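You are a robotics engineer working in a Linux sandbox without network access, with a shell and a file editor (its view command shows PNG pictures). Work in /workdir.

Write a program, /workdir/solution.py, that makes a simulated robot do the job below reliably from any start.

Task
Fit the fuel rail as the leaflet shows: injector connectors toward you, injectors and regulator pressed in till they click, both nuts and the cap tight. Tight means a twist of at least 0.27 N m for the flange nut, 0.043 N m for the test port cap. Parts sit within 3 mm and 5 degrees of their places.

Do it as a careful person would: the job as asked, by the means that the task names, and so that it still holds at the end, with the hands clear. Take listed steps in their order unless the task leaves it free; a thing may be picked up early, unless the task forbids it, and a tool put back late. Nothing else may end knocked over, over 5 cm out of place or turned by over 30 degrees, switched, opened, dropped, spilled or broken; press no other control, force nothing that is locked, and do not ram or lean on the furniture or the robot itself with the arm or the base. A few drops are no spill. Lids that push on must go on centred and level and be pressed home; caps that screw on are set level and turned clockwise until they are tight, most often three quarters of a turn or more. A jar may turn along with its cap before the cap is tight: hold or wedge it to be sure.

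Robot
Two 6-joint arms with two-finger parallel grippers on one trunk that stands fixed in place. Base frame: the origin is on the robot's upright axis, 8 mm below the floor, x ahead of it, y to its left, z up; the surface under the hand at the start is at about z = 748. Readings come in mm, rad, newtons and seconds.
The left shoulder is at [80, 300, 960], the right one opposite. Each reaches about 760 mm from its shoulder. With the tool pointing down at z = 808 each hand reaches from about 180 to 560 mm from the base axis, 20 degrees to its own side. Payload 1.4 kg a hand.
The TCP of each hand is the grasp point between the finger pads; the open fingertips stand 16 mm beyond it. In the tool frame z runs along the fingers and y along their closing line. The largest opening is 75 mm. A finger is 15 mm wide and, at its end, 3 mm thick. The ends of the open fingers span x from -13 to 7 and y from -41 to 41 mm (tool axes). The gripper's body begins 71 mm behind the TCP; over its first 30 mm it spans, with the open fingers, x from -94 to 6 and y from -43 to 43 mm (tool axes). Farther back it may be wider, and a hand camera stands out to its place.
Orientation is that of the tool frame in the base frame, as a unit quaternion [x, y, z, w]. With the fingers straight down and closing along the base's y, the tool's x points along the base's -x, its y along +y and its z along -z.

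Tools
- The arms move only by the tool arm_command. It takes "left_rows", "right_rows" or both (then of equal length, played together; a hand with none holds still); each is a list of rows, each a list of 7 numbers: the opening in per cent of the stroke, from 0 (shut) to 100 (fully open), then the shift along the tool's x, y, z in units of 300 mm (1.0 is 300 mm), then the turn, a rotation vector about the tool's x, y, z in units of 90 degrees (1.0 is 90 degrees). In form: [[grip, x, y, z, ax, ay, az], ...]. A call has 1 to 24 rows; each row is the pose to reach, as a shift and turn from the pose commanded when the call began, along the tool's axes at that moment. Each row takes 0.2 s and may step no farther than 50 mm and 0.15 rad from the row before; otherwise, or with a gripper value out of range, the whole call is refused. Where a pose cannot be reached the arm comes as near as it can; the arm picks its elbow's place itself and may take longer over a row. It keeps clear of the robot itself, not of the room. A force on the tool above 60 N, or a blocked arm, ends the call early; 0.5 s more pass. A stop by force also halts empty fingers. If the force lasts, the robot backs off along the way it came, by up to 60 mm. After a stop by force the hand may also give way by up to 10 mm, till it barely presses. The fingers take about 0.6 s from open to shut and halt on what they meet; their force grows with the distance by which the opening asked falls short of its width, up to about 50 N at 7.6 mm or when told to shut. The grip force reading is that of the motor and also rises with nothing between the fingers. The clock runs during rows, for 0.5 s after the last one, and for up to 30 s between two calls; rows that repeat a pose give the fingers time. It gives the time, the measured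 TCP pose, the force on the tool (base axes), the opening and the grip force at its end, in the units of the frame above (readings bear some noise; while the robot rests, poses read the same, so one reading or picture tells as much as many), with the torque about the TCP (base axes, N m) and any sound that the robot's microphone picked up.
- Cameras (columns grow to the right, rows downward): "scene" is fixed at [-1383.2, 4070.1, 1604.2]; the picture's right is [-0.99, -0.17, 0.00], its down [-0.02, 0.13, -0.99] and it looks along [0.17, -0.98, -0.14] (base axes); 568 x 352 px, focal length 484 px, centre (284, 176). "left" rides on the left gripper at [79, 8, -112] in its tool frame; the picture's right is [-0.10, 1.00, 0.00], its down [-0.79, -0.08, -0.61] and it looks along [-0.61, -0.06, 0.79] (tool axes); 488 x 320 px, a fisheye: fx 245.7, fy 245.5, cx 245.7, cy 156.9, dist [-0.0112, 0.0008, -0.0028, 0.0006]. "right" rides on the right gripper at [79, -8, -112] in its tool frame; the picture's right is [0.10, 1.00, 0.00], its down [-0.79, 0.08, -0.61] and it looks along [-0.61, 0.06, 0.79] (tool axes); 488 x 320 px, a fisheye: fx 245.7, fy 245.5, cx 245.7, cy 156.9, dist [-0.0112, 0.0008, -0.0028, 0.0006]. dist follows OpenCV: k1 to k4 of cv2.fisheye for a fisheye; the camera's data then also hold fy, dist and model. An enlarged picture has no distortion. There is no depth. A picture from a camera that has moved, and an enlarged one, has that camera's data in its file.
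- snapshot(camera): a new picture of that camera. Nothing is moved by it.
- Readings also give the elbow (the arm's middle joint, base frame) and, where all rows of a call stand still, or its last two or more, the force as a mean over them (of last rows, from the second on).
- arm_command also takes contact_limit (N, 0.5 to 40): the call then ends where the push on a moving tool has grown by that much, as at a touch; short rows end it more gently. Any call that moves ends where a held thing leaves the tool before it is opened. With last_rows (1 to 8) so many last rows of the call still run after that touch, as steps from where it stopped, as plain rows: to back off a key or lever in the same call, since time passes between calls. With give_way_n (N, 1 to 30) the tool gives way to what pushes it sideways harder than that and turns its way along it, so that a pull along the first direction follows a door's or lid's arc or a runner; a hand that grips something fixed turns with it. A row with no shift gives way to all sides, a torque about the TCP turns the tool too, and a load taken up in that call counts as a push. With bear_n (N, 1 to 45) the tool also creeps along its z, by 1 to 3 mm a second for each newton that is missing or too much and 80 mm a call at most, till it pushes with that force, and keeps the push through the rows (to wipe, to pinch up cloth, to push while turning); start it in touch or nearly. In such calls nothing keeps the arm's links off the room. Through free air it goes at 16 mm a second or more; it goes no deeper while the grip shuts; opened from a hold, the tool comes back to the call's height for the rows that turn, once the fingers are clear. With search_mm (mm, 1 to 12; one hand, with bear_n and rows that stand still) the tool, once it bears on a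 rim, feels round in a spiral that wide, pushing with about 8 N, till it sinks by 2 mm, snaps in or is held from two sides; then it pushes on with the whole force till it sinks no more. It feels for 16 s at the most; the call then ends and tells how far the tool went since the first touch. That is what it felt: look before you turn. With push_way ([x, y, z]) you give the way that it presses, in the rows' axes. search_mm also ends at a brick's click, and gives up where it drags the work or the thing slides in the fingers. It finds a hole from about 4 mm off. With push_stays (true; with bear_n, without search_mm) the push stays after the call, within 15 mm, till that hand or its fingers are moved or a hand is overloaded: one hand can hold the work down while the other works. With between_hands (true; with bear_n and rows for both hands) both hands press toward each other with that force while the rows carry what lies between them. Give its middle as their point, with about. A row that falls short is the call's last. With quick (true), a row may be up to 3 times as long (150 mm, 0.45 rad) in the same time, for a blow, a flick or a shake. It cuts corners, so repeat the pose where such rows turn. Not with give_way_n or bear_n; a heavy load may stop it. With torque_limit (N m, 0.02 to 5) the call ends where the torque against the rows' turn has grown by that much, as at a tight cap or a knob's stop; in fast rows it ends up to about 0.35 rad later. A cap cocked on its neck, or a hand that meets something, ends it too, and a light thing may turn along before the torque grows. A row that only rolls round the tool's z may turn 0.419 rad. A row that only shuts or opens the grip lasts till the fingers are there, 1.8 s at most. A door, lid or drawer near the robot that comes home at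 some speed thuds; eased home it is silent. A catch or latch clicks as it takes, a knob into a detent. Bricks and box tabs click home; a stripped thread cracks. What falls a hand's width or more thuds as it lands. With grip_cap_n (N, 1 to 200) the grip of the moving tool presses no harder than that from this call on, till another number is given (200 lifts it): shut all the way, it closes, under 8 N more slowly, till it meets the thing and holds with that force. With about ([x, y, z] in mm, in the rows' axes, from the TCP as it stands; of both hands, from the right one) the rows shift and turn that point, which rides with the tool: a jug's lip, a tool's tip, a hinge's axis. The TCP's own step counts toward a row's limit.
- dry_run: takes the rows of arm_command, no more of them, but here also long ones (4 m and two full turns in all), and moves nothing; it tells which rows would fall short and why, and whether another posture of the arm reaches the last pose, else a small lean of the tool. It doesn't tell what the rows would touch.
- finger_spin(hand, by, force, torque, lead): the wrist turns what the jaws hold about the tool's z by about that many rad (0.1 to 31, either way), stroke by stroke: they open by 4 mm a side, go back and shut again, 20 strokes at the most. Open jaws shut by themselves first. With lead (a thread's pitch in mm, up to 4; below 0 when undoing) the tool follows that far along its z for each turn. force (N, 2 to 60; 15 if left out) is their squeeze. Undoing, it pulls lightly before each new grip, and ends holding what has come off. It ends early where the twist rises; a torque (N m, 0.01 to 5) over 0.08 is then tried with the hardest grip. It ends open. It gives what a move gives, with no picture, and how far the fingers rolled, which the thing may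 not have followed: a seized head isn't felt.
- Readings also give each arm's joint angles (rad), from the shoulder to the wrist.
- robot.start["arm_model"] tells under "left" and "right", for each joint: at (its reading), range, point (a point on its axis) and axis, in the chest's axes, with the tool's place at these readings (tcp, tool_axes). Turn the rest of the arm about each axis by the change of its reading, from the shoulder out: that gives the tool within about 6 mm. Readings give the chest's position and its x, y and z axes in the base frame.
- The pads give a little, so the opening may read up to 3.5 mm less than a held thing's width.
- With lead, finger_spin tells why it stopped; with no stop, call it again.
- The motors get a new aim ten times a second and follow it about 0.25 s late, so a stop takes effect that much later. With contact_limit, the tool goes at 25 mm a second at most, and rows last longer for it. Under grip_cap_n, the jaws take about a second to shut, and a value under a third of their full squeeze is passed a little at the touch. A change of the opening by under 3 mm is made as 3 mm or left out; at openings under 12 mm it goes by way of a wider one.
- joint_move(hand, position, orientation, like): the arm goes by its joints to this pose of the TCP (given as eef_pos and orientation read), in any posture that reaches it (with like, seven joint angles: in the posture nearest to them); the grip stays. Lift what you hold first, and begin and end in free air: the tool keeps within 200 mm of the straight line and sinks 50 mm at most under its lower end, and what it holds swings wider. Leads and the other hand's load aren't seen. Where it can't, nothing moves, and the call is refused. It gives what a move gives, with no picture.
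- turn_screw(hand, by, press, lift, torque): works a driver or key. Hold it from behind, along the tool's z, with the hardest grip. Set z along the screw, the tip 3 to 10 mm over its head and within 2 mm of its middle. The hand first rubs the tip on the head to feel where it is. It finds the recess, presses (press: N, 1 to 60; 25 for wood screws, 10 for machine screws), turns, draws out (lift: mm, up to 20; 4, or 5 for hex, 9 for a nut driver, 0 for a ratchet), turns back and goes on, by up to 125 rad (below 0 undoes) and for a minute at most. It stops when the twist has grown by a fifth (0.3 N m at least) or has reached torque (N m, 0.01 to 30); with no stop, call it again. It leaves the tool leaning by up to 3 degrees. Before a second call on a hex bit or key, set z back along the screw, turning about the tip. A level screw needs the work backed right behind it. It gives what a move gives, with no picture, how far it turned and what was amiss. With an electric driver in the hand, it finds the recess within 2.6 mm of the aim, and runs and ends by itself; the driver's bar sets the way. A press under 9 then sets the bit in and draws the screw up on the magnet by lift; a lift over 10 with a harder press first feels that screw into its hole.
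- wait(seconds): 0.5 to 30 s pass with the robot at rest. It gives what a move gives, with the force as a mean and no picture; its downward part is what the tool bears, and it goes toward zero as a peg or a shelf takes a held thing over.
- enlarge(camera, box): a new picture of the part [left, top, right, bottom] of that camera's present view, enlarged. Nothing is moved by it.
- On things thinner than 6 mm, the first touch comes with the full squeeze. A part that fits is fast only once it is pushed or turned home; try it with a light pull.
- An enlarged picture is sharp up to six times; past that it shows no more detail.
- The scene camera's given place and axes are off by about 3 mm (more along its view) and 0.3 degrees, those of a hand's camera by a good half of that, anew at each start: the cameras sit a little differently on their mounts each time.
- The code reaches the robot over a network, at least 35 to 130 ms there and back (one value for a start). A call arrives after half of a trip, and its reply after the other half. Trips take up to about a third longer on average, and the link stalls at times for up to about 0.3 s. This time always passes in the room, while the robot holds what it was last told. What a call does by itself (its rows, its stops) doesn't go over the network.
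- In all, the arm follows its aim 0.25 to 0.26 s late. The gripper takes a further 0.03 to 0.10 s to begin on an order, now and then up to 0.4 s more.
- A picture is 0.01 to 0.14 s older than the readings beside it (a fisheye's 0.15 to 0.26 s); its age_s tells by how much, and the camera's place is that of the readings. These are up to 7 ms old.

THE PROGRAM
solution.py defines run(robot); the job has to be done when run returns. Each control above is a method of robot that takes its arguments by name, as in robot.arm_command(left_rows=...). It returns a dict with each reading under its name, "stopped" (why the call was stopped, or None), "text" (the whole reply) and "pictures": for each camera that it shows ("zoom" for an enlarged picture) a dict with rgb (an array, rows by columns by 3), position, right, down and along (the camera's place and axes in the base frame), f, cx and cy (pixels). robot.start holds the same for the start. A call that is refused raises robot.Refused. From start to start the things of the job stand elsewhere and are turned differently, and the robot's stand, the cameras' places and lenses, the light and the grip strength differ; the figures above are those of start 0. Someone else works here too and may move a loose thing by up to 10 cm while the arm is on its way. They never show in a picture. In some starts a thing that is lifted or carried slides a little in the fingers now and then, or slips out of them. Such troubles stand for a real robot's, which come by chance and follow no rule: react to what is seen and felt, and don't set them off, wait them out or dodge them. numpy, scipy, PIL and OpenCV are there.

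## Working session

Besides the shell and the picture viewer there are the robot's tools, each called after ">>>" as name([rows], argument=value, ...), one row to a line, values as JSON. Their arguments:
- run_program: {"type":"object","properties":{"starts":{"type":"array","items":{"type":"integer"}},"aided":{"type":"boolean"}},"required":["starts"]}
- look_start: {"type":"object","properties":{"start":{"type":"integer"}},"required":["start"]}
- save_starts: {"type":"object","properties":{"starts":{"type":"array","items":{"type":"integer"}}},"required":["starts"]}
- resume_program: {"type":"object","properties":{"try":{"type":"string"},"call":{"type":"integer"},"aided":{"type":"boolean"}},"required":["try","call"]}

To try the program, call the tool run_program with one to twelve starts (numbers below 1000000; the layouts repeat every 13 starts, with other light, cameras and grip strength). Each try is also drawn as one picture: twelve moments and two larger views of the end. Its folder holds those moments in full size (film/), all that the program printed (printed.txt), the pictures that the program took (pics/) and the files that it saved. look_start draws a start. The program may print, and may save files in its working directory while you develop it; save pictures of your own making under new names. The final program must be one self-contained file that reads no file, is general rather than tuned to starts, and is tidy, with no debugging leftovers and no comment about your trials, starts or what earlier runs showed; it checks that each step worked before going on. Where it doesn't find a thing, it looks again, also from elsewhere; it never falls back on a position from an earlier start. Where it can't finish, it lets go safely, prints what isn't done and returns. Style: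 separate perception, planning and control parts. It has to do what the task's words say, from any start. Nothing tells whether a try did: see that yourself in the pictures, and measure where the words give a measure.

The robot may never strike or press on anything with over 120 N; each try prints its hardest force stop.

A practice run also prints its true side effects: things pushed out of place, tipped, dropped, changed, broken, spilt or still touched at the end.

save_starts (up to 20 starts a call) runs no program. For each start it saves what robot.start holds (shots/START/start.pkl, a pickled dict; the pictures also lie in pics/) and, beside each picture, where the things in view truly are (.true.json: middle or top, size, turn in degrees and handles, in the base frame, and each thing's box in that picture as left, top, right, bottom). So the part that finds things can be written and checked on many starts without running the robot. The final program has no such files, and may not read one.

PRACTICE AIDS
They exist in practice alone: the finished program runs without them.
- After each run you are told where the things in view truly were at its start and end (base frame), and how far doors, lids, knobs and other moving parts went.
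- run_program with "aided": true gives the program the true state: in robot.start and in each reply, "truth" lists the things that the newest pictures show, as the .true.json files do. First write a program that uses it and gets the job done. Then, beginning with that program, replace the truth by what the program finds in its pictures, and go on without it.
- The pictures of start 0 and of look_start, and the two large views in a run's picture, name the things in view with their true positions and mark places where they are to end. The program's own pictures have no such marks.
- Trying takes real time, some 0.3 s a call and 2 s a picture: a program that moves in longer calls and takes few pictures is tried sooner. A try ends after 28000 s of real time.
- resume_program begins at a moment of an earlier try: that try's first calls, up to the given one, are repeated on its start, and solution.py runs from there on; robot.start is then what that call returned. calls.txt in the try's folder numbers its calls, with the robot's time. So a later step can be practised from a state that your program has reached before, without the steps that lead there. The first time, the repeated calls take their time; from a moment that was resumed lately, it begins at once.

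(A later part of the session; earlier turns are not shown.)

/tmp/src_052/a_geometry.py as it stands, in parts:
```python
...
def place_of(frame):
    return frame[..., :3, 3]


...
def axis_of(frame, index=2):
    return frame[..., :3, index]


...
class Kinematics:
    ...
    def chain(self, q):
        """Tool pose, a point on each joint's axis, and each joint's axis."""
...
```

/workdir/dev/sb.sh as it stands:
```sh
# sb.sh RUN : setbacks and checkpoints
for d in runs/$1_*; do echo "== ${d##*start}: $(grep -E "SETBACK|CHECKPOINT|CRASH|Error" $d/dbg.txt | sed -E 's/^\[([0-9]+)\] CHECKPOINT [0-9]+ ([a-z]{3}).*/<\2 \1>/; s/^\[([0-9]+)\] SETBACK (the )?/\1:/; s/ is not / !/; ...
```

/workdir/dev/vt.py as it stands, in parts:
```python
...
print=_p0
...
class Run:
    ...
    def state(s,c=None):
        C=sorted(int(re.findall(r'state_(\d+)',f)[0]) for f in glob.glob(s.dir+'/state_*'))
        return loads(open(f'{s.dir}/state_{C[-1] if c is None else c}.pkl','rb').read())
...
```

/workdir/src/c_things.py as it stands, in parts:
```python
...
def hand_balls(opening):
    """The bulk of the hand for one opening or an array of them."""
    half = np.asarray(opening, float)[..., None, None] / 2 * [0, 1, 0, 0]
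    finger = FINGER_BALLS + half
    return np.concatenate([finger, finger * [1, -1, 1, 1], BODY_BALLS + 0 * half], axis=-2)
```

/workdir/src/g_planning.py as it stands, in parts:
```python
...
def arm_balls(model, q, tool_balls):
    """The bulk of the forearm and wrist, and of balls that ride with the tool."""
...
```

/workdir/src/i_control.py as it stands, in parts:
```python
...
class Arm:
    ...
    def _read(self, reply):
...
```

>>> run_program(starts=[65,74,77,78,79,80,81,82,83,84,85,86], aided=true)

```text
start 65: the program ran to its end; ended at 4191 s after 1692 calls; force stops 0; side effects: none; picture: runs/056_start65/film.png
truly, at the start (base frame, mm): injector seal middle [384.0, 270.0, 783.0], turned -88.0 degrees; injector seal middle [448.0, 273.0, 783.0], turned -88.0 degrees; injector seal middle [512.0, 275.0, 783.0], turned -88.0 degrees; injector seal middle [576.0, 277.0, 783.0], turned -88.0 degrees; fuel rail middle [411.0, -49.0, 773.0], turned -85.0 degrees; rail spacer middle [414.0, -302.0, 783.0], turned -87.0 degrees; rail spacer middle [478.0, -300.0, 783.0], turned -87.0 degrees; green injector middle [503.0, 384.0, 759.0], turned 46.0 degrees; green injector middle [664.0, 382.0, 759.0], turned 112.0 degrees; green injector middle [683.0, 211.0, 759.0], turned -64.0 degrees; flange nut middle [417.0, -371.0, 774.0], turned -87.0 degrees; flange nut middle [481.0, -368.0, 774.0], turned -87.0 degrees; pressure regulator middle [384.0, -466.0, 768.0], turned 94.0 degrees; test port cap middle [550.0, -365.0, 778.0], turned -87.0 degrees; injector block middle [482.0, 236.0, 763.0], turned -88.0 degrees; rail parts block middle [511.0, -332.0, 763.0], turned -87.0 degrees
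truly, at the end (base frame, mm): injector seal middle [530.0, -188.0, 824.0], turned 94.0 degrees; injector seal middle [520.0, 85.0, 824.0], turned 137.0 degrees; injector seal middle [527.0, -98.0, 824.0], turned -118.0 degrees; injector seal middle [524.0, -7.0, 824.0], turned -118.0 degrees; fuel rail middle [547.0, -40.0, 900.0], turned -88.0 degrees; green injector middle [521.0, -188.0, 850.0], turned -90.0 degrees; green injector middle [511.0, 84.0, 850.0], turned -88.0 degrees; green injector middle [518.0, -98.0, 850.0], turned -87.0 degrees; green injector middle [514.0, -7.0, 850.0], turned -88.0 degrees; flange nut middle [573.0, -141.0, 899.0], turned 121.0 degrees; flange nut middle [566.0, 40.0, 899.0], turned 158.0 degrees; pressure regulator middle [531.0, -213.0, 939.0], turned 163.0 degrees; test port cap middle [519.0, 107.0, 923.0], turned 118.0 degrees; nut driver middle [556.0, -497.0, 826.0], turned -67.0 degrees; rail parts block middle [511.0, -332.0, 763.0], turned -87.0 degrees; nut driver stand middle [555.0, -497.0, 767.0], turned -66.0 degrees
UNDONE []

start 74: the program ran to its end; ended at 2513 s after 1132 calls; force stops 0; side effects: none; picture: runs/056_start74/film.png
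truly, at the start (base frame, mm): injector seal middle [334.0, 389.0, 765.0], turned -104.0 degrees; injector seal middle [389.0, 375.0, 765.0], turned -104.0 degrees; injector seal middle [444.0, 362.0, 765.0], turned -104.0 degrees; injector seal middle [498.0, 348.0, 765.0], turned -104.0 degrees; fuel rail middle [358.0, 47.0, 757.0], turned -83.0 degrees; rail spacer middle [445.0, -245.0, 766.0], turned -84.0 degrees; rail spacer middle [501.0, -240.0, 766.0], turned -84.0 degrees; green injector middle [290.0, 457.0, 744.0], turned -164.0 degrees; green injector middle [483.0, 238.0, 745.0], turned 84.0 degrees; green injector middle [353.0, 495.0, 744.0], turned 126.0 degrees; flange nut middle [451.0, -305.0, 758.0], turned -84.0 degrees; flange nut middle [507.0, -300.0, 758.0], turned -84.0 degrees; pressure regulator middle [596.0, -174.0, 752.0], turned -105.0 degrees; test port cap middle [568.0, -293.0, 761.0], turned -84.0 degrees; injector block middle [408.0, 336.0, 748.0], turned -104.0 degrees; rail parts block middle [533.0, -267.0, 748.0], turned -84.0 degrees
truly, at the end (base frame, mm): injector seal middle [463.0, 153.0, 802.0], turned -71.0 degrees; injector seal middle [471.0, 73.0, 802.0], turned -68.0 degrees; injector seal middle [486.0, -87.0, 802.0], turned -159.0 degrees; injector seal middle [479.0, -7.0, 802.0], turned -160.0 degrees; fuel rail middle [494.0, 45.0, 868.0], turned -85.0 degrees; rail spacer middle [506.0, 117.0, 848.0], turned -56.0 degrees; rail spacer middle [522.0, -43.0, 848.0], turned -69.0 degrees; green injector middle [455.0, 152.0, 825.0], turned -87.0 degrees; green injector middle [470.0, -8.0, 825.0], turned -84.0 degrees; green injector middle [478.0, -87.0, 825.0], turned -87.0 degrees; green injector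 middle [463.0, 72.0, 825.0], turned -82.0 degrees; flange nut middle [506.0, 116.0, 867.0], turned -162.0 degrees; flange nut middle [521.0, -43.0, 867.0], turned -148.0 degrees; pressure regulator middle [488.0, -108.0, 903.0], turned -48.0 degrees; test port cap middle [461.0, 174.0, 889.0], turned -162.0 degrees; nut driver middle [464.0, -421.0, 804.0], turned -109.0 degrees
UNDONE []

start 77: the program ran to its end; ended at 2635 s after 1177 calls; force stops 0; side effects: none; picture: runs/056_start77/film.png
truly, at the start (base frame, mm): injector seal middle [374.0, 297.0, 768.0], turned -85.0 degrees; injector seal middle [436.0, 303.0, 768.0], turned -85.0 degrees; injector seal middle [499.0, 309.0, 768.0], turned -85.0 degrees; injector seal middle [561.0, 314.0, 768.0], turned -85.0 degrees; fuel rail middle [405.0, -17.0, 759.0], turned -85.0 degrees; rail spacer middle [424.0, -285.0, 769.0], turned -85.0 degrees; rail spacer middle [487.0, -279.0, 769.0], turned -85.0 degrees; green injector middle [320.0, 29.0, 745.0], turned 160.0 degrees; green injector middle [625.0, 380.0, 745.0], turned -114.0 degrees; green injector middle [503.0, 367.0, 745.0], turned -93.0 degrees; green injector middle [418.0, 405.0, 745.0], turned -23.0 degrees; flange nut middle [430.0, -352.0, 760.0], turned -85.0 degrees; flange nut middle [493.0, -346.0, 760.0], turned -85.0 degrees; pressure regulator middle [599.0, -193.0, 762.0], turned -109.0 degrees; test port cap middle [561.0, -340.0, 764.0], turned -85.0 degrees; injector block middle [471.0, 269.0, 749.0], turned -85.0 degrees
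truly, at the end (base frame, mm): injector seal middle [518.0, 117.0, 809.0], turned -160.0 degrees; injector seal middle [543.0, -149.0, 809.0], turned -70.0 degrees; injector seal middle [535.0, -61.0, 809.0], turned -57.0 degrees; injector seal middle [526.0, 28.0, 809.0], turned -54.0 degrees; fuel rail middle [552.0, -3.0, 883.0], turned -85.0 degrees; green injector middle [510.0, 116.0, 834.0], turned -87.0 degrees; green injector middle [518.0, 27.0, 834.0], turned -83.0 degrees; green injector middle [534.0, -150.0, 834.0], turned -85.0 degrees; green injector middle [526.0, -62.0, 834.0], turned -84.0 degrees; flange nut middle [566.0, 76.0, 882.0], turned 141.0 degrees; flange nut middle [582.0, -101.0, 882.0], turned 124.0 degrees; pressure regulator middle [546.0, -173.0, 921.0], turned 158.0 degrees; test port cap middle [517.0, 140.0, 906.0], turned 13.0 degrees; nut driver middle [520.0, -462.0, 811.0], turned -105.0 degrees; nut driver stand middle [520.0, -462.0, 752.0], turned -105.0 degrees; injector block middle [471.0, 269.0, 749.0], turned -85.0 degrees
UNDONE []

start 78: the program ran to its end; ended at 3484 s after 1597 calls; force stops 0; side effects: none; picture: runs/056_start78/film.png
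truly, at the start (base frame, mm): injector seal middle [384.0, 270.0, 783.0], turned -88.0 degrees; injector seal middle [448.0, 273.0, 783.0], turned -88.0 degrees; injector seal middle [512.0, 275.0, 783.0], turned -88.0 degrees; injector seal middle [576.0, 277.0, 783.0], turned -88.0 degrees; fuel rail middle [411.0, -49.0, 773.0], turned -85.0 degrees; rail spacer middle [414.0, -302.0, 783.0], turned -87.0 degrees; rail spacer middle [478.0, -300.0, 783.0], turned -87.0 degrees; green injector middle [505.0, 384.0, 759.0], turned 45.0 degrees; green injector middle [664.0, 381.0, 759.0], turned 116.0 degrees; green injector middle [684.0, 211.0, 759.0], turned -59.0 degrees; flange nut middle [417.0, -371.0, 774.0], turned -87.0 degrees; flange nut middle [481.0, -368.0, 774.0], turned -87.0 degrees; pressure regulator middle [384.0, -466.0, 768.0], turned 94.0 degrees; test port cap middle [550.0, -365.0, 778.0], turned -87.0 degrees; injector block middle [482.0, 236.0, 763.0], turned -88.0 degrees; rail parts block middle [511.0, -332.0, 763.0], turned -87.0 degrees
truly, at the end (base frame, mm): injector seal middle [531.0, -188.0, 824.0], turned -118.0 degrees; injector seal middle [520.0, 85.0, 824.0], turned 167.0 degrees; injector seal middle [527.0, -98.0, 824.0], turned -119.0 degrees; injector seal middle [524.0, -7.0, 824.0], turned -94.0 degrees; fuel rail middle [547.0, -40.0, 900.0], turned -88.0 degrees; rail spacer middle [573.0, -141.0, 876.0], turned -57.0 degrees; rail spacer middle [567.0, 41.0, 876.0], turned -43.0 degrees; green injector middle [521.0, -189.0, 850.0], turned -89.0 degrees; green injector middle [518.0, -97.0, 850.0], turned -90.0 degrees; green injector middle [511.0, 84.0, 850.0], turned -89.0 degrees; green injector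 middle [514.0, -7.0, 850.0], turned -86.0 degrees; flange nut middle [573.0, -141.0, 899.0], turned 154.0 degrees; flange nut middle [566.0, 40.0, 899.0], turned 145.0 degrees; pressure regulator middle [531.0, -213.0, 939.0], turned 165.0 degrees; test port cap middle [519.0, 107.0, 923.0], turned 178.0 degrees; nut driver middle [554.0, -497.0, 826.0], turned -66.0 degrees
UNDONE []

start 79: the program ran to its end; ended at 3416 s after 1456 calls; force stops 0; side effects: none; picture: runs/056_start79/film.png
truly, at the start (base frame, mm): injector seal middle [285.0, 106.0, 771.0], turned -85.0 degrees; injector seal middle [347.0, 111.0, 771.0], turned -85.0 degrees; injector seal middle [408.0, 116.0, 771.0], turned -85.0 degrees; injector seal middle [469.0, 122.0, 771.0], turned -85.0 degrees; fuel rail middle [313.0, -208.0, 762.0], turned -79.0 degrees; rail spacer middle [261.0, -496.0, 772.0], turned -88.0 degrees; rail spacer middle [322.0, -494.0, 772.0], turned -88.0 degrees; green injector middle [448.0, -65.0, 757.0], turned 136.0 degrees; green injector middle [250.0, 158.0, 749.0], turned -58.0 degrees; green injector middle [553.0, -200.0, 754.0], turned 13.0 degrees; green injector middle [525.0, 128.0, 749.0], turned 171.0 degrees; flange nut middle [263.0, -562.0, 763.0], turned -88.0 degrees; flange nut middle [324.0, -560.0, 763.0], turned -88.0 degrees; pressure regulator middle [565.0, -428.0, 757.0], turned -41.0 degrees; test port cap middle [391.0, -557.0, 767.0], turned -88.0 degrees; rail parts block middle [354.0, -526.0, 753.0], turned -88.0 degrees
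truly, at the end (base frame, mm): injector seal middle [411.0, -383.0, 811.0], turned 58.0 degrees; injector seal middle [418.0, -210.0, 811.0], turned 73.0 degrees; injector seal middle [422.0, -122.0, 811.0], turned -78.0 degrees; injector seal middle [415.0, -297.0, 811.0], turned -88.0 degrees; fuel rail middle [438.0, -243.0, 883.0], turned -92.0 degrees; rail spacer middle [457.0, -342.0, 861.0], turned 13.0 degrees; rail spacer middle [464.0, -168.0, 861.0], turned 99.0 degrees; green injector middle [403.0, -383.0, 836.0], turned -92.0 degrees; green injector middle [406.0, -296.0, 836.0], turned -91.0 degrees; green injector middle [413.0, -122.0, 836.0], turned -93.0 degrees; green injector middle [410.0, -209.0, 836.0], turned -90.0 degrees; flange nut middle [456.0, -342.0, 882.0], turned 102.0 degrees; flange nut middle [463.0, -168.0, 882.0], turned 4.0 degrees; pressure regulator middle [410.0, -407.0, 921.0], turned -85.0 degrees; test port cap middle [423.0, -99.0, 906.0], turned -138.0 degrees; rail parts block middle [354.0, -526.0, 753.0], turned -88.0 degrees
UNDONE []

start 80: the program ran to its end; ended at 2616 s after 1191 calls; force stops 0; side effects: none; picture: runs/056_start80/film.png
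truly, at the start (base frame, mm): injector seal middle [534.0, 360.0, 763.0], turned -77.0 degrees; injector seal middle [588.0, 372.0, 763.0], turned -77.0 degrees; injector seal middle [643.0, 384.0, 763.0], turned -77.0 degrees; injector seal middle [698.0, 396.0, 763.0], turned -77.0 degrees; fuel rail middle [373.0, 100.0, 755.0], turned -91.0 degrees; rail spacer middle [360.0, -251.0, 764.0], turned -93.0 degrees; rail spacer middle [416.0, -254.0, 764.0], turned -93.0 degrees; green injector middle [466.0, 377.0, 743.0], turned 166.0 degrees; green injector middle [578.0, 92.0, 776.0], turned 178.0 degrees; green injector middle [573.0, 191.0, 746.0], turned 135.0 degrees; flange nut middle [357.0, -311.0, 756.0], turned -93.0 degrees; flange nut middle [413.0, -314.0, 756.0], turned -93.0 degrees; pressure regulator middle [495.0, -158.0, 758.0], turned 164.0 degrees; test port cap middle [474.0, -317.0, 760.0], turned -93.0 degrees; rail parts block middle [443.0, -285.0, 747.0], turned -93.0 degrees; nut driver middle [417.0, -436.0, 802.0], turned -93.0 degrees
truly, at the end (base frame, mm): injector seal middle [501.0, -112.0, 800.0], turned -109.0 degrees; injector seal middle [521.0, 127.0, 800.0], turned -128.0 degrees; injector seal middle [514.0, 47.0, 800.0], turned -123.0 degrees; injector seal middle [507.0, -32.0, 800.0], turned -170.0 degrees; fuel rail middle [531.0, 16.0, 866.0], turned -95.0 degrees; rail spacer middle [557.0, 84.0, 846.0], turned -65.0 degrees; green injector middle [493.0, -111.0, 823.0], turned -94.0 degrees; green injector middle [506.0, 48.0, 823.0], turned -93.0 degrees; green injector middle [500.0, -31.0, 823.0], turned -94.0 degrees; green injector middle [513.0, 127.0, 823.0], turned -95.0 degrees; flange nut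 middle [543.0, -75.0, 865.0], turned 56.0 degrees; flange nut middle [557.0, 84.0, 865.0], turned 132.0 degrees; pressure regulator middle [499.0, -133.0, 900.0], turned -56.0 degrees; test port cap middle [523.0, 147.0, 887.0], turned -121.0 degrees; nut driver middle [417.0, -436.0, 802.0], turned -93.0 degrees; nut driver stand middle [417.0, -436.0, 749.0], turned -93.0 degrees
UNDONE []

start 81: the program ran to its end; ended at 2718 s after 1234 calls; force stops 0; side effects: none; picture: runs/056_start81/film.png
truly, at the start (base frame, mm): injector seal middle [431.0, 234.0, 763.0], turned -67.0 degrees; injector seal middle [486.0, 257.0, 763.0], turned -67.0 degrees; injector seal middle [541.0, 281.0, 763.0], turned -67.0 degrees; injector seal middle [596.0, 304.0, 763.0], turned -67.0 degrees; fuel rail middle [395.0, -80.0, 754.0], turned -95.0 degrees; rail spacer middle [345.0, -320.0, 764.0], turned -91.0 degrees; rail spacer middle [404.0, -322.0, 764.0], turned -91.0 degrees; green injector middle [570.0, 87.0, 750.0], turned -110.0 degrees; green injector middle [668.0, 280.0, 741.0], turned -152.0 degrees; green injector middle [292.0, 254.0, 741.0], turned -176.0 degrees; green injector middle [511.0, 334.0, 741.0], turned -9.0 degrees; flange nut middle [343.0, -384.0, 755.0], turned -91.0 degrees; flange nut middle [403.0, -385.0, 755.0], turned -91.0 degrees; pressure regulator middle [469.0, -327.0, 767.0], turned -91.0 degrees; test port cap middle [468.0, -387.0, 759.0], turned -91.0 degrees; rail parts block middle [433.0, -354.0, 745.0], turned -91.0 degrees
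truly, at the end (base frame, mm): injector seal middle [492.0, -211.0, 802.0], turned -89.0 degrees; injector seal middle [491.0, -126.0, 802.0], turned -134.0 degrees; injector seal middle [489.0, 44.0, 802.0], turned 112.0 degrees; injector seal middle [490.0, -41.0, 802.0], turned -119.0 degrees; fuel rail middle [511.0, -73.0, 872.0], turned -89.0 degrees; rail spacer middle [531.0, 2.0, 851.0], turned -13.0 degrees; green injector middle [483.0, -126.0, 826.0], turned -89.0 degrees; green injector middle [482.0, -41.0, 826.0], turned -89.0 degrees; green injector middle [484.0, -210.0, 826.0], turned -89.0 degrees; green injector middle [480.0, 44.0, 826.0], turned -91.0 degrees; flange nut middle [533.0, -167.0, 871.0], turned 157.0 degrees; flange nut middle [531.0, 2.0, 871.0], turned 161.0 degrees; pressure regulator middle [493.0, -233.0, 909.0], turned -74.0 degrees; test port cap middle [489.0, 65.0, 894.0], turned 172.0 degrees; nut driver middle [465.0, -521.0, 804.0], turned -88.0 degrees; rail parts block middle [435.0, -352.0, 745.0], turned -91.0 degrees
UNDONE []

start 82: the program ran to its end; ended at 3472 s after 1513 calls; force stops 3, the hardest at 75 N; side effects: none; picture: runs/056_start82/film.png
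truly, at the start (base frame, mm): injector seal middle [388.0, 308.0, 780.0], turned -90.0 degrees; injector seal middle [452.0, 308.0, 780.0], turned -90.0 degrees; injector seal middle [516.0, 309.0, 780.0], turned -90.0 degrees; injector seal middle [581.0, 309.0, 780.0], turned -90.0 degrees; fuel rail middle [409.0, -25.0, 770.0], turned -91.0 degrees; rail spacer middle [393.0, -276.0, 780.0], turned -90.0 degrees; rail spacer middle [457.0, -275.0, 780.0], turned -90.0 degrees; green injector middle [318.0, 208.0, 756.0], turned 155.0 degrees; green injector middle [487.0, 403.0, 756.0], turned -41.0 degrees; flange nut middle [394.0, -344.0, 771.0], turned -90.0 degrees; flange nut middle [458.0, -343.0, 771.0], turned -90.0 degrees; pressure regulator middle [580.0, -206.0, 774.0], turned -41.0 degrees; test port cap middle [527.0, -343.0, 775.0], turned -90.0 degrees; rail parts block middle [489.0, -309.0, 760.0], turned -90.0 degrees; nut driver middle [462.0, -475.0, 823.0], turned -104.0 degrees; nut driver stand middle [462.0, -475.0, 764.0], turned -104.0 degrees
truly, at the end (base frame, mm): injector seal middle [521.0, -154.0, 821.0], turned -164.0 degrees; injector seal middle [518.0, 118.0, 821.0], turned 106.0 degrees; injector seal middle [520.0, -64.0, 821.0], turned -149.0 degrees; injector seal middle [520.0, 27.0, 821.0], turned -148.0 degrees; fuel rail middle [543.0, -7.0, 897.0], turned -90.0 degrees; rail spacer middle [565.0, 73.0, 874.0], turned -111.0 degrees; green injector middle [512.0, -155.0, 847.0], turned -91.0 degrees; green injector middle [511.0, -64.0, 847.0], turned -90.0 degrees; green injector middle [510.0, 118.0, 847.0], turned -92.0 degrees; green injector middle [511.0, 26.0, 847.0], turned -88.0 degrees; flange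 nut middle [565.0, -109.0, 896.0], turned -139.0 degrees; flange nut middle [564.0, 73.0, 896.0], turned -85.0 degrees; pressure regulator middle [347.0, -7.0, 765.0], turned -150.0 degrees; test port cap middle [519.0, 142.0, 920.0], turned 96.0 degrees; nut driver middle [463.0, -475.0, 823.0], turned -103.0 degrees; nut driver stand middle [462.0, -475.0, 764.0], turned -104.0 degrees
UNDONE ['1 regulator']

start 83: the program ran to its end; ended at 4552 s after 2099 calls; force stops 0; side effects: none; picture: runs/056_start83/film.png
truly, at the start (base frame, mm): injector seal middle [417.0, 251.0, 761.0], turned -79.0 degrees; injector seal middle [472.0, 262.0, 761.0], turned -79.0 degrees; injector seal middle [527.0, 272.0, 761.0], turned -79.0 degrees; injector seal middle [582.0, 283.0, 761.0], turned -79.0 degrees; fuel rail middle [459.0, -45.0, 753.0], turned 91.0 degrees; rail spacer middle [502.0, -302.0, 762.0], turned -92.0 degrees; rail spacer middle [558.0, -304.0, 762.0], turned -92.0 degrees; green injector middle [373.0, -50.0, 741.0], turned -59.0 degrees; green injector middle [693.0, 284.0, 741.0], turned 1.0 degrees; green injector middle [448.0, 342.0, 741.0], turned -48.0 degrees; flange nut middle [499.0, -361.0, 754.0], turned -92.0 degrees; flange nut middle [555.0, -364.0, 754.0], turned -92.0 degrees; pressure regulator middle [617.0, -254.0, 748.0], turned -100.0 degrees; test port cap middle [616.0, -366.0, 758.0], turned -92.0 degrees; nut driver middle [513.0, -484.0, 800.0], turned -79.0 degrees; nut driver stand middle [513.0, -484.0, 747.0], turned -79.0 degrees
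truly, at the end (base frame, mm): injector seal middle [569.0, -155.0, 798.0], turned -58.0 degrees; injector seal middle [560.0, 83.0, 798.0], turned -143.0 degrees; injector seal middle [566.0, -75.0, 798.0], turned -148.0 degrees; injector seal middle [563.0, 4.0, 798.0], turned -131.0 degrees; fuel rail middle [583.0, -25.0, 864.0], turned -88.0 degrees; rail spacer middle [601.0, 45.0, 843.0], turned -75.0 degrees; green injector middle [561.0, -155.0, 820.0], turned -88.0 degrees; green injector middle [555.0, 3.0, 820.0], turned -85.0 degrees; green injector middle [552.0, 83.0, 820.0], turned -87.0 degrees; green injector middle [558.0, -76.0, 820.0], turned -85.0 degrees; flange nut middle [600.0, 45.0, 863.0], turned -36.0 degrees; flange nut middle [576.0, 35.0, 743.0], turned 38.0 degrees; pressure regulator middle [618.0, -455.0, 748.0], turned -90.0 degrees; test port cap middle [616.0, -366.0, 758.0], turned -92.0 degrees; nut driver middle [512.0, -484.0, 800.0], turned -20.0 degrees; nut driver stand middle [511.0, -484.0, 747.0], turned -79.0 degrees
UNDONE ['1 nut', '1 cap', '1 regulator']

start 84: the program ran to its end; ended at 2653 s after 1187 calls; force stops 0; side effects: none; picture: runs/056_start84/film.png
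truly, at the start (base frame, mm): injector seal middle [431.0, 266.0, 778.0], turned -93.0 degrees; injector seal middle [488.0, 263.0, 778.0], turned -93.0 degrees; injector seal middle [545.0, 259.0, 778.0], turned -93.0 degrees; injector seal middle [602.0, 256.0, 778.0], turned -93.0 degrees; fuel rail middle [352.0, -77.0, 769.0], turned -94.0 degrees; rail spacer middle [446.0, -305.0, 778.0], turned -100.0 degrees; rail spacer middle [502.0, -315.0, 778.0], turned -100.0 degrees; green injector middle [454.0, 41.0, 758.0], turned -154.0 degrees; green injector middle [506.0, 121.0, 765.0], turned 82.0 degrees; green injector middle [524.0, 345.0, 757.0], turned 72.0 degrees; flange nut middle [435.0, -365.0, 770.0], turned -100.0 degrees; flange nut middle [491.0, -375.0, 770.0], turned -100.0 degrees; pressure regulator middle [668.0, -172.0, 766.0], turned 9.0 degrees; test port cap middle [552.0, -385.0, 774.0], turned -100.0 degrees; rail parts block middle [524.0, -350.0, 761.0], turned -100.0 degrees; injector block middle [514.0, 228.0, 760.0], turned -93.0 degrees
truly, at the end (base frame, mm): injector seal middle [514.0, -186.0, 815.0], turned -134.0 degrees; injector seal middle [519.0, -105.0, 815.0], turned -155.0 degrees; injector seal middle [532.0, 56.0, 815.0], turned -138.0 degrees; injector seal middle [526.0, -24.0, 815.0], turned -97.0 degrees; fuel rail middle [543.0, -55.0, 882.0], turned -94.0 degrees; rail spacer middle [556.0, -149.0, 861.0], turned -47.0 degrees; rail spacer middle [569.0, 14.0, 861.0], turned 9.0 degrees; green injector middle [518.0, -24.0, 838.0], turned -95.0 degrees; green injector middle [512.0, -105.0, 838.0], turned -93.0 degrees; green injector middle [523.0, 57.0, 838.0], turned -92.0 degrees; green injector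 middle [506.0, -185.0, 838.0], turned -96.0 degrees; flange nut middle [556.0, -148.0, 881.0], turned -149.0 degrees; flange nut middle [568.0, 13.0, 881.0], turned -151.0 degrees; pressure regulator middle [512.0, -206.0, 917.0], turned -19.0 degrees; test port cap middle [533.0, 78.0, 903.0], turned 145.0 degrees; nut driver middle [466.0, -514.0, 817.0], turned -130.0 degrees
UNDONE []

start 85: the program ran to its end; ended at 3732 s after 1634 calls; force stops 0; side effects: none; picture: runs/056_start85/film.png
truly, at the start (base frame, mm): injector seal middle [378.0, 291.0, 772.0], turned -85.0 degrees; injector seal middle [437.0, 296.0, 772.0], turned -85.0 degrees; injector seal middle [496.0, 302.0, 772.0], turned -85.0 degrees; injector seal middle [555.0, 307.0, 772.0], turned -85.0 degrees; fuel rail middle [414.0, -12.0, 763.0], turned -80.0 degrees; rail spacer middle [407.0, -294.0, 772.0], turned -82.0 degrees; rail spacer middle [466.0, -285.0, 772.0], turned -82.0 degrees; green injector middle [522.0, 185.0, 750.0], turned 97.0 degrees; green injector middle [658.0, 174.0, 750.0], turned -92.0 degrees; green injector middle [495.0, 364.0, 750.0], turned -147.0 degrees; green injector middle [383.0, 385.0, 750.0], turned 115.0 degrees; flange nut middle [416.0, -356.0, 764.0], turned -82.0 degrees; flange nut middle [475.0, -348.0, 764.0], turned -82.0 degrees; pressure regulator middle [690.0, -128.0, 759.0], turned 5.0 degrees; test port cap middle [538.0, -339.0, 768.0], turned -82.0 degrees; injector block middle [469.0, 265.0, 754.0], turned -85.0 degrees
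truly, at the end (base frame, mm): injector seal middle [520.0, 104.0, 810.0], turned -175.0 degrees; injector seal middle [543.0, -146.0, 810.0], turned -84.0 degrees; injector seal middle [535.0, -63.0, 810.0], turned -70.0 degrees; injector seal middle [527.0, 21.0, 810.0], turned -83.0 degrees; fuel rail middle [551.0, -8.0, 880.0], turned -85.0 degrees; green injector middle [526.0, -63.0, 834.0], turned -87.0 degrees; green injector middle [534.0, -147.0, 834.0], turned -85.0 degrees; green injector middle [519.0, 20.0, 834.0], turned -86.0 degrees; green injector middle [511.0, 104.0, 834.0], turned -85.0 degrees; flange nut middle [565.0, 66.0, 879.0], turned -47.0 degrees; flange nut middle [580.0, -101.0, 879.0], turned -54.0 degrees; pressure regulator middle [545.0, -168.0, 916.0], turned -112.0 degrees; test port cap middle [517.0, 127.0, 902.0], turned -75.0 degrees; nut driver middle [548.0, -473.0, 812.0], turned -89.0 degrees; rail parts block middle [500.0, -312.0, 754.0], turned -82.0 degrees; injector block middle [469.0, 265.0, 754.0], turned -85.0 degrees
UNDONE []

start 86: the program ran to its end; ended at 3384 s after 1495 calls; force stops 1, the hardest at 63 N; side effects: none; picture: runs/056_start86/film.png
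truly, at the start (base frame, mm): injector seal middle [392.0, 172.0, 771.0], turned -92.0 degrees; injector seal middle [449.0, 171.0, 771.0], turned -92.0 degrees; injector seal middle [506.0, 169.0, 771.0], turned -92.0 degrees; injector seal middle [563.0, 168.0, 771.0], turned -92.0 degrees; fuel rail middle [374.0, -123.0, 762.0], turned -100.0 degrees; rail spacer middle [349.0, -365.0, 771.0], turned -93.0 degrees; rail spacer middle [406.0, -368.0, 771.0], turned -93.0 degrees; green injector middle [602.0, 54.0, 750.0], turned 98.0 degrees; green injector middle [430.0, 260.0, 750.0], turned 162.0 degrees; green injector middle [639.0, -160.0, 752.0], turned -21.0 degrees; green injector middle [637.0, 230.0, 750.0], turned 110.0 degrees; flange nut middle [346.0, -426.0, 763.0], turned -93.0 degrees; flange nut middle [403.0, -428.0, 763.0], turned -93.0 degrees; pressure regulator middle [467.0, -374.0, 774.0], turned -93.0 degrees; test port cap middle [465.0, -431.0, 767.0], turned -93.0 degrees; rail parts block middle [433.0, -399.0, 754.0], turned -93.0 degrees
truly, at the end (base frame, mm): injector seal middle [502.0, -275.0, 808.0], turned -76.0 degrees; injector seal middle [505.0, -194.0, 808.0], turned -108.0 degrees; injector seal middle [506.0, -114.0, 808.0], turned -136.0 degrees; injector seal middle [508.0, -34.0, 808.0], turned -107.0 degrees; fuel rail middle [525.0, -145.0, 875.0], turned -92.0 degrees; rail spacer middle [543.0, -235.0, 854.0], turned 12.0 degrees; rail spacer middle [547.0, -75.0, 854.0], turned -107.0 degrees; green injector middle [498.0, -114.0, 831.0], turned -89.0 degrees; green injector middle [496.0, -194.0, 831.0], turned -92.0 degrees; green injector middle [494.0, -275.0, 831.0], turned -90.0 degrees;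 green injector middle [501.0, -33.0, 831.0], turned -93.0 degrees; flange nut middle [543.0, -236.0, 874.0], turned 78.0 degrees; flange nut middle [547.0, -75.0, 874.0], turned 104.0 degrees; pressure regulator middle [501.0, -297.0, 909.0], turned -97.0 degrees; test port cap middle [508.0, -12.0, 896.0], turned -36.0 degrees; rail parts block middle [433.0, -399.0, 754.0], turned -93.0 degrees
UNDONE []
```

```bash
cd /workdir; bash dev/sb.sh 056
```

```text
== 65: <sur 192>;196:noway injector;<lai 501>;655:seal !between fingers;669:seal !between fingers;683:seal is no longer between fingers;698:seal is no longer between fingers;<sea 756>;895:injector !where it was;<inj 1072>;<spa 1122>;<rai 1155>;<nut 1540>;<cap 1629>;<reg 1688>;
== 74: <sur 129>;<lai 130>;237:seal !where it was;<sea 316>;<inj 561>;<spa 614>;<rai 650>;<nut 993>;<cap 1097>;<reg 1127>;
== 77: <sur 139>;<lai 140>;<sea 276>;340:fingers meet something beside injector;353:fingers meet something beside injector;360:injector !where it was;<inj 566>;<spa 615>;<rai 649>;<nut 1040>;<cap 1137>;<reg 1173>;
== 78: <sur 139>;139:noway injector;<lai 236>;264:left stop stopped in row 10 (left hand;385:right stop stopped in row 3 (right han;<sea 422>;<inj 687>;<spa 734>;<rai 768>;<nut 1424>;<cap 1520>;1566:regulator !between fingers;<reg 1593>;
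== 79: <sur 124>;<lai 125>;128:seal !where it was;397:right stop stopped in row 3 (right han;407:right stop stopped in row 3 (right han;527:right stop stopped in row 3 (right han;537:right stop stopped in row 3 (right han;<sea 578>;<inj 904>;<spa 957>;<rai 989>;<nut 1291>;<cap 1416>;<reg 1449>;
== 80: <sur 134>;143:fingers meet something beside injector;<lai 198>;242:seal is no longer between fingers;323:seal is no longer between fingers;<sea 363>;375:right stop stopped in row 17 (right ha;<inj 591>;<spa 644>;<rai 676>;923:right stop stopped in row 3 (right han;<nut 1049>;<cap 1157>;<reg 1187>;
== 81: <sur 132>;<lai 151>;<sea 303>;<inj 571>;<spa 623>;<rai 657>;766:left stop stopped in row 2 (left hand);<nut 1086>;<cap 1196>;<reg 1230>;
== 82: <sur 132>;148:noway injector;<lai 279>;<sea 432>;<inj 679>;<spa 726>;<rai 770>;898:left stop stopped in row 3 (left hand);927:left stop stopped in row 3 (left hand);1062:right stop stopped in row 1 (right ha;1215:right stop stopped in row 6 (right ha;<nut 1265>;<cap 1393>;1416:right stop stopped in row 8 (right ha;1423:right stop stopped in row 8 (right ha;1433:right stop stopped in row 6 (right ha;1440:right stop stopped in row 7 (right ha;1449:right stop stopped in row 7 (right ha;1460:right stop stopped in row 7 (right ha;1471:right stop stopped in row 7 (right ha;1482:right stop stopped in row 6 (right ha;1493:right stop stopped in row 7 (right ha;1504:right stop stopped in row 7 (right ha;<reg 1509>;
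== 83: <sur 137>;153:noway injector;332:driver does not go in;<lai 352>;<sea 489>;543:left stop out of reach;<inj 734>;<spa 780>;<rai 829>;1030:nut !where it was put;1043:noway nut;1056:nut cannot be pushed;1058:nut cannot be pushed;1060:nut cannot be pushed;1062:nut cannot be pushed;1275:noway nut;1291:nut cannot be pushed;1293:nut cannot be pushed;1295:nut cannot be pushed;1297:nut cannot be pushed;1336:driver does not go in;1378:driver does not go in;1420:driver does not go in;1462:driver does not go in;1493:noway nut;1506:nut cannot be pushed;1508:nut cannot be pushed;1510:nut cannot be pushed;1512:nut cannot be pushed;1529:noway nut;1545:nut cannot be pushed;1547:nut cannot be pushed;1549:nut cannot be pushed;1551:nut cannot be pushed;1569:noway nut;1584:nut cannot be pushed;1586:nut cannot be pushed;1588:nut cannot be pushed;1590:nut cannot be pushed;1613:noway nut;1628:nut cannot be pushed;1630:nut cannot be pushed;1632:nut cannot be pushed;1634:nut cannot be pushed;1674:driver does not go in;1703:noway nut;1715:nut cannot be pushed;1717:nut cannot be pushed;1719:nut cannot be pushed;1721:nut cannot be pushed;1772:noway nut;1787:nut cannot be pushed;1789:nut cannot be pushed;1791:nut cannot be pushed;1793:nut cannot be pushed;1835:noway nut;1850:nut cannot be pushed;1852:nut cannot be pushed;1854:nut cannot be pushed;1856:nut cannot be pushed;1873:noway nut;1887:nut cannot be pushed;1889:nut cannot be pushed;1890:nut cannot be pushed;1891:nut cannot be pushed;1928:driver does not go in;1968:driver does not go in;2009:driver does not go in;2046:noway nut;2059:nut cannot be pushed;2061:nut cannot be pushed;2063:nut cannot be pushed;2065:nut cannot be pushed;<nut 2095>;
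== 84: <sur 131>;<lai 132>;<sea 289>;<inj 545>;<spa 596>;<rai 628>;<nut 1045>;<cap 1150>;<reg 1183>;
== 85: <sur 240>;264:regulator !where it was;274:regulator !where it was;284:regulator !where it was;<lai 385>;<sea 568>;<inj 856>;<spa 906>;<rai 947>;1088:right stop stopped in row 3 (right ha;1238:left arm refused: row 5 steps farther;1253:left stop stopped in row 3 (left hand;<nut 1393>;<cap 1495>;1522:right stop stopped in row 17 (right h;<reg 1629>;
== 86: <sur 124>;124:noway injector;<lai 353>;<sea 492>;495:injector !where it was;<inj 870>;<spa 923>;<rai 954>;962:right stop stopped in row 3 (right han;<nut 1318>;<cap 1461>;<reg 1491>;
```

```bash
cd /workdir && cat dev/d.sh; bash dev/d.sh 056_start82 1393 1452 | cut -c1-230
```

```text
# d.sh RUN_START from to : compact log
awk -v a=$2 -v b=$3 '{c=substr($1,2)+0} c>=a&&c<=b' runs/$1/dbg.txt | grep -v "^\[[0-9]*\] TEXT stopped" | sed -E 's/ +/ /g; s/\[ /[/g; s/ \]/]/g; s/m 0\./m ./; s/([0-9]\.[0-9])[0-9]+([] ])/\1\2/g; s/true-believed/tb/' | cut -c1-${W:-150}
[1393] CHECKPOINT 1393 cap cpu 557
[1393] snatch right 2.4 w40 15.0
[1393] plan regulator 3.8 Rw40@1,25(25/22>8/4)ly379,-13 Rw34@1,37(30/0>59/0)
[1396] see regulator m .76 n 571 [1. 0.1 -3.3] [-0.0 -0.0 0.1]
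[1397] see manifold m .80 n 519 [0.1 -1.3 1.4] [0.0 -0.1 -0.0]
[1397] room 2.4 0.5 [-1.1 1.2 3.3]
[1399] see regulator m .76 n 604 [0.6 0.0 -0.0] [-0.0 -0.0 0.]
[1400] at grip [0.3 0.5 0.5] [-6.8 -1.4 0.9]
[1401] gripped 38.2 39.4 [0.1 0.4 -0.1] [1.3 -1.0 5.2]
[1403] wider 0.2 0.30
[1403] see held regulator m .23 n 497 [0.0 0.1 -0.2] [0.3 0.6 -0.0]
[1403] in hand anew 0.80
[1403] plan regulator 3.8 Rw40@1,25(23/19>8/6)ly342,23 Rw34@1,37(30/0>59/0)
[1407] lowered [3. 2.3 -1.3] [0. 0.2 0.]
[1409] plan regulator 1.7 Rw34@1,37(30/0>59/0)
[1410] TEXT None ['the right forearm leant on something, up to 9 N']
[1411] see regulator m .76 n 499 [-13.2 -7.7 -6.2] [0.3 0.2 0.4]
[1411] room 9.0 0.5 [0. 0. 6.1]
[1412] TEXT None ['the right forearm leant on something, up to 24 N']
[1413] TEXT None ['the right forearm leant on something, up to 28 N']
[1414] TEXT None ['the right forearm leant on something, up to 31 N', 'hardest press of base, trunk or arm so far: 31 N']
[1415] wider 0.2 0.74
[1415] see regulator m .74 n 515 [-10.6 -1.4 -7.9] [-0.1 0.5 0.4]
[1416] SETBACK the right arm was stopped: stopped in row 8 (right hand): the force on the tool passed its limit at 63 N (the readings are from after t
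[1417] TEXT None ['the right forearm leant on something, up to 13 N', 'hardest press of base, trunk or arm so far: 42 N']
[1418] TEXT None ['the right forearm leant on something, up to 12 N', 'hardest press of base, trunk or arm so far: 42 N']
[1419] TEXT None ['hardest press of base, trunk or arm so far: 42 N']
[1420] see regulator m .79 n 453 [0.4 1.1 -5.4] [-0.0 -0.0 -0.4]
[1420] plan regulator 1.7 Rw34@1,37(30/0>59/0)
[1421] TEXT None ['the right forearm leant on something, up to 18 N', 'hardest press of base, trunk or arm so far: 42 N']
[1422] see regulator m .77 n 498 [0.7 0.6 -7.1] [-0.0 -0.0 -0.1]
[1422] room 9.0 0.5 [0. 0. 7.1]
[1423] SETBACK the right arm was stopped: stopped in row 8 (right hand): the arm was blocked (forearm on something outside); the commanded pose is now
[1424] TEXT None ['the right forearm leant on something, up to 21 N', 'hardest press of base, trunk or arm so far: 64 N']
[1425] see regulator m .76 n 455 [-1.4 0.0 -5.2] [0.1 0.0 -0.1]
[1425] plan regulator 1.7 Rw34@1,37(30/0>59/0)
[1426] TEXT None ['the right forearm leant on something, up to 18 N', 'hardest press of base, trunk or arm so far: 64 N']
[1427] see regulator m .76 n 501 [-1.3 0.5 -6.9] [-0.1 -0.0 0.4]
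[1427] room 9.0 0.5 [0. 0. 6.9]
[1428] TEXT None ['the right forearm leant on something, up to 40 N', 'hardest press of base, trunk or arm so far: 64 N']
[1429] TEXT None ['the right forearm leant on something, up to 36 N', 'hardest press of base, trunk or arm so far: 64 N']
[1430] TEXT None ['the right forearm leant on something, up to 41 N', 'hardest press of base, trunk or arm so far: 64 N']
[1431] wider 0.2 0.76
[1431] see regulator m .76 n 493 [-9.8 -2.9 -8.1] [-0.0 0.6 0.1]
[1432] TEXT None ['the right forearm leant on something, up to 57 N', 'hardest press of base, trunk or arm so far: 64 N']
[1433] SETBACK the right arm was stopped: stopped in row 6 (right hand): the force on the tool passed its limit at 75 N (the readings are from after t
[1434] TEXT None ['the right forearm leant on something, up to 9 N', 'hardest press of base, trunk or arm so far: 64 N']
[1435] TEXT None ['the right forearm leant on something, up to 12 N', 'hardest press of base, trunk or arm so far: 64 N']
[1436] TEXT None ['hardest press of base, trunk or arm so far: 64 N']
[1437] see regulator m .78 n 453 [1.4 0.0 -5.1] [-0.2 -0.1 -0.3]
[1437] plan regulator 1.7 Rw34@1,37(30/0>59/0)
[1438] TEXT None ['the right forearm leant on something, up to 19 N', 'hardest press of base, trunk or arm so far: 64 N']
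[1439] see regulator m .76 n 495 [1.4 -0.3 -7.2] [-0.0 -0.0 -0.0]
[1439] room 9.0 0.5 [0. 0. 7.2]
[1440] SETBACK the right arm was stopped: stopped in row 7 (right hand): the arm was blocked (forearm on something outside); the commanded pose is now
[1441] TEXT None ['the right forearm leant on something, up to 21 N', 'hardest press of base, trunk or arm so far: 64 N']
[1442] see regulator m .76 n 451 [-1.6 -0.2 -5.2] [0.1 0.0 -0.0]
[1442] plan regulator 1.7 Rw34@1,37(30/0>59/0)
[1443] TEXT None ['the right forearm leant on something, up to 15 N', 'hardest press of base, trunk or arm so far: 64 N']
[1444] see regulator m .75 n 495 [-1.6 -0.1 -6.7] [-0.1 -0.0 0.2]
[1444] room 9.0 0.5 [1.6 0.1 6.8]
[1445] TEXT None ['the right forearm leant on something, up to 36 N', 'hardest press of base, trunk or arm so far: 64 N']
[1446] TEXT None ['the right forearm leant on something, up to 40 N', 'hardest press of base, trunk or arm so far: 64 N']
[1447] TEXT None ['the right forearm leant on something, up to 42 N', 'hardest press of base, trunk or arm so far: 64 N']
[1448] wider 0.2 0.74
[1448] see regulator m .74 n 493 [-9.2 -2.0 -8.3] [0.0 0.6 0.2]
[1449] SETBACK the right arm was stopped: stopped in row 7 (right hand): the arm was blocked (forearm on something outside); the commanded pose is now
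[1450] TEXT None ['the right forearm leant on something, up to 22 N', 'hardest press of base, trunk or arm so far: 64 N']
[1451] TEXT None ['the right forearm leant on something, up to 22 N', 'hardest press of base, trunk or arm so far: 64 N']
[1452] TEXT None ['hardest press of base, trunk or arm so far: 64 N']
```

```bash
cd /workdir && ls runs/056_start82/film; cat > /tmp/q.py <<'EOF'
exec(open('/workdir/dev/vt.py').read())
R=Run('056_start82'); S=R.state(1393); a=S.arms['right']; W=S.world
print(W.manifold.place, W.table)
for e in R.log:
    if e['call'] in (1408,1409,1410,1412,1413,1414,1416) and 'right_joint angles' in e['reply']:
        a._read(e['reply']); B=arm_balls(a.model,a.q,hand_balls(50))
        print(e['call'],a.q,place_of(a.tool),axis_of(a.tool),axis_of(a.tool,0),a.force, e['reply']['right_elbow'])
        print('  ',a.kinematics.chain(a.q)[1].round().tolist())
EOF
python3 /tmp/q.py; sed -n '/^class Kinematics/,/^class ArmModel/p' src/a_geometry.py | head -60; grep -n "BODY_BALLS =" -A12 src/c_things.py; grep -h "leant" runs/05[56]*/dbg.txt -c
```

```text
00_0s.png
01_61s.png
02_125s.png
03_295s.png
04_523s.png
05_799s.png
06_1099s.png
07_1373s.png
08_1692s.png
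09_2320s.png
10_2858s.png
11_3472s.png
[519.59 -17.28 750.43] 750.4259127123369
1408 [ 0.72  0.89 -0.23  1.04 -0.1   1.52] [357.96   3.21 781.58] [-0.01 -0.14 -0.99] [-0.71  0.7  -0.09] [ 1.   0.5 -1.7] [229.9, -150.9, 1124.9]
   [[60.0, -300.0, 960.0], [75.0, -287.0, 960.0], [230.0, -151.0, 1125.0], [403.0, 0.0, 1022.0], [396.0, -6.0, 949.0], [396.0, -6.0, 949.0]]
1409 [ 0.73  0.85 -0.31  1.17 -0.1   1.52] [357.01   8.38 821.59] [-0.01 -0.14 -0.99] [-0.72  0.69 -0.09] [ 0.8  0.  -2. ] [221.8, -154.0, 1135.0]
   [[60.0, -300.0, 960.0], [75.0, -287.0, 960.0], [222.0, -155.0, 1135.0], [403.0, 6.0, 1062.0], [395.0, -1.0, 989.0], [395.0, -1.0, 989.0]]
1410 [0.41 0.79 0.02 0.83 0.51 1.44] [379.04 -29.61 813.87] [-0.23  0.44 -0.87] [-0.45  0.74  0.5 ] [0.06 1.15 2.07] [250.9, -217.9, 1145.0]
   [[60.0, -300.0, 960.0], [78.0, -292.0, 960.0], [251.0, -218.0, 1145.0], [446.0, -134.0, 1009.0], [441.0, -136.0, 935.0], [441.0, -136.0, 935.0]]
1412 [0.41 0.79 0.11 0.62 0.52 1.47] [386.46 -21.6  798.  ] [-0.13  0.49 -0.86] [-0.49  0.72  0.49] [-0.8 -6.3 11.2] [249.0, -216.1, 1147.1]
   [[60.0, -300.0, 960.0], [78.0, -292.0, 960.0], [249.0, -217.0, 1147.0], [432.0, -137.0, 992.0], [435.0, -135.0, 918.0], [435.0, -135.0, 918.0]]
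1413 [0.41 0.79 0.12 0.62 0.53 1.46] [383.47 -22.15 794.34] [-0.15  0.49 -0.86] [-0.49  0.72  0.49] [-1.  -4.8 12. ] [250.0, -216.0, 1145.1]
   [[60.0, -300.0, 960.0], [78.0, -292.0, 960.0], [251.0, -216.0, 1145.0], [431.0, -137.0, 988.0], [434.0, -135.0, 914.0], [434.0, -135.0, 914.0]]
1414 [0.42 0.79 0.12 0.62 0.53 1.47] [383.03 -21.77 793.88] [-0.15  0.49 -0.86] [-0.48  0.72  0.49] [ 2.8 -4.4 13.1] [250.0, -215.0, 1145.1]
   [[60.0, -300.0, 960.0], [78.0, -292.0, 960.0], [251.0, -216.0, 1145.0], [431.0, -136.0, 988.0], [434.0, -135.0, 914.0], [434.0, -135.0, 914.0]]
1416 [0.42 0.78 0.15 0.52 0.47 1.46] [395.8  -19.87 790.85] [-0.06  0.48 -0.87] [-0.54  0.72  0.43] [-4.1 -4.1 17. ] [246.1, -214.9, 1149.0]
   [[60.0, -300.0, 960.0], [78.0, -292.0, 960.0], [247.0, -216.0, 1149.0], [425.0, -136.0, 989.0], [434.0, -132.0, 916.0], [434.0, -132.0, 916.0]]
class Kinematics:
    """Closed-form kinematics of one arm; both arms use the same signs of the angles."""

    OFFSET, UPPER, WRIST, STRETCH = 20.0, 264.0, 74.0, 512.0
    FORE = np.array([245.0, 0.0, 60.0])
    TOOL = np.array([44.0, 0.0, 166.3])
    TOOL_AXES = np.array([[0, 0, 1.0], [0, 1, 0], [-1, 0, 0]])
    STIFFNESS = np.array([320.0, 320.0, 320.0, 40.0, 12.5, 12.5]) * 1000    # N mm per rad
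    LIMITS = np.array([[-2.58, 2.58], [-1.536, 2.059], [-1.536, 1.484],
                       [-1.536, 1.536], [-1.536, 1.536], [-2.059, 2.059]])

    def __init__(self, side):
        self.sign = 1 if side == 'left' else -1
        self.base = np.array([60.0, 300.0 * self.sign, 960.0])

    def chain(self, q):
        """Tool pose, a point on each joint's axis, and each joint's axis."""
        q = np.asarray(q, float)
        column = rot(2, q[..., 0])
        upper = column @ rot(1, q[..., 1])
        fore = upper @ rot(1, q[..., 2])
        wrist = fore @ rot(1, q[..., 3])
        hand = wrist @ rot(2, q[..., 4])
        tool = hand @ rot(0, q[..., 5]) @ self.TOOL_AXES
        shoulder = self.base + self.OFFSET * column[..., 0]
        elbow = shoulder + self.UPPER * upper[..., 2]
        knuckle = elbow + fore @ self.FORE
        centre = knuckle + self.WRIST * wrist[..., 0]
        points = [np.broadcast_to(self.base, elbow.shape), shoulder, elbow, knuckle, centre, centre]
        axes = [column[..., 2]] + [column[..., 1]] * 3 + [wrist[..., 2], hand[..., 0]]
        return pose(centre + tool @ self.TOOL, tool), np.stack(points, -2), np.stack(axes, -2)

    def forward(self, q):
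        return self.chain(q)[0]

    def jacobian(self, q):
        tool, points, axes = self.chain(q)
        linear = np.cross(axes, place_of(tool)[..., None, :] - points)
        return transposed(np.concatenate([linear, axes], axis=-1))

    def sag(self, q):
        """By how many mm the tool gives way to each newton from below."""
        return self.jacobian(q)[..., 2, :] ** 2 @ (1 / self.STIFFNESS)

    def solve(self, tool):
        """Joint angles for tool poses, and how far they keep from the limits (< 0: no reach)."""
        centre = place_of(tool) - axes_of(tool) @ self.TOOL - self.base
        yaw = heading(centre)
        local = rot(2, -yaw) @ axes_of(tool) @ self.TOOL_AXES.T
        lean = np.arcsin(np.clip(local[..., 1, 0], -1, 1))
        pitch = np.arctan2(-local[..., 2, 0], local[..., 0, 0])
        pitch = np.where(pitch < -1.5, pitch + 2 * np.pi, pitch)
        roll = np.arctan2(-local[..., 1, 2], local[..., 1, 1])
        out = length(centre[..., :2]) - self.OFFSET - self.WRIST * np.cos(pitch)
        up = centre[..., 2] + self.WRIST * np.sin(pitch)
        fore = length(self.FORE)
        cosine = (out ** 2 + up ** 2 - self.UPPER ** 2 - fore ** 2) / (2 * self.UPPER * fore)
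        bend = np.arccos(np.clip(cosine, -1, 1))
        shoulder = np.arctan2(out, up) - np.arctan2(fore * np.sin(bend), self.UPPER + fore * np.cos(bend))
        elbow = bend - np.arctan2(self.FORE[0], self.FORE[2])
301:BODY_BALLS = np.array([(x, y, -82, 25) for x in (-74, -44, -14) for y in (-23, 23)]
302-                      + [(-44, 0, z, 38) for z in (-118, -148, -178)]
303-                      + [(-80, 0, -105, 24), (8, 0, -127, 15), (32, 0, -127, 15), (56, 0, -127, 15),
304-                         (86, 0, -121, 24)])
305-
306-
307-def hand_balls(opening):
308-    """The bulk of the hand for one opening or an array of them."""
309-    half = np.asarray(opening, float)[..., None, None] / 2 * [0, 1, 0, 0]
310-    finger = FINGER_BALLS + half
311-    return np.concatenate([finger, finger * [1, -1, 1, 1], BODY_BALLS + 0 * half], axis=-2)
0
0
0
0
2
0
0
0
0
0
0
0
0
0
0
0
0
0
0
63
0
0
0
0
```

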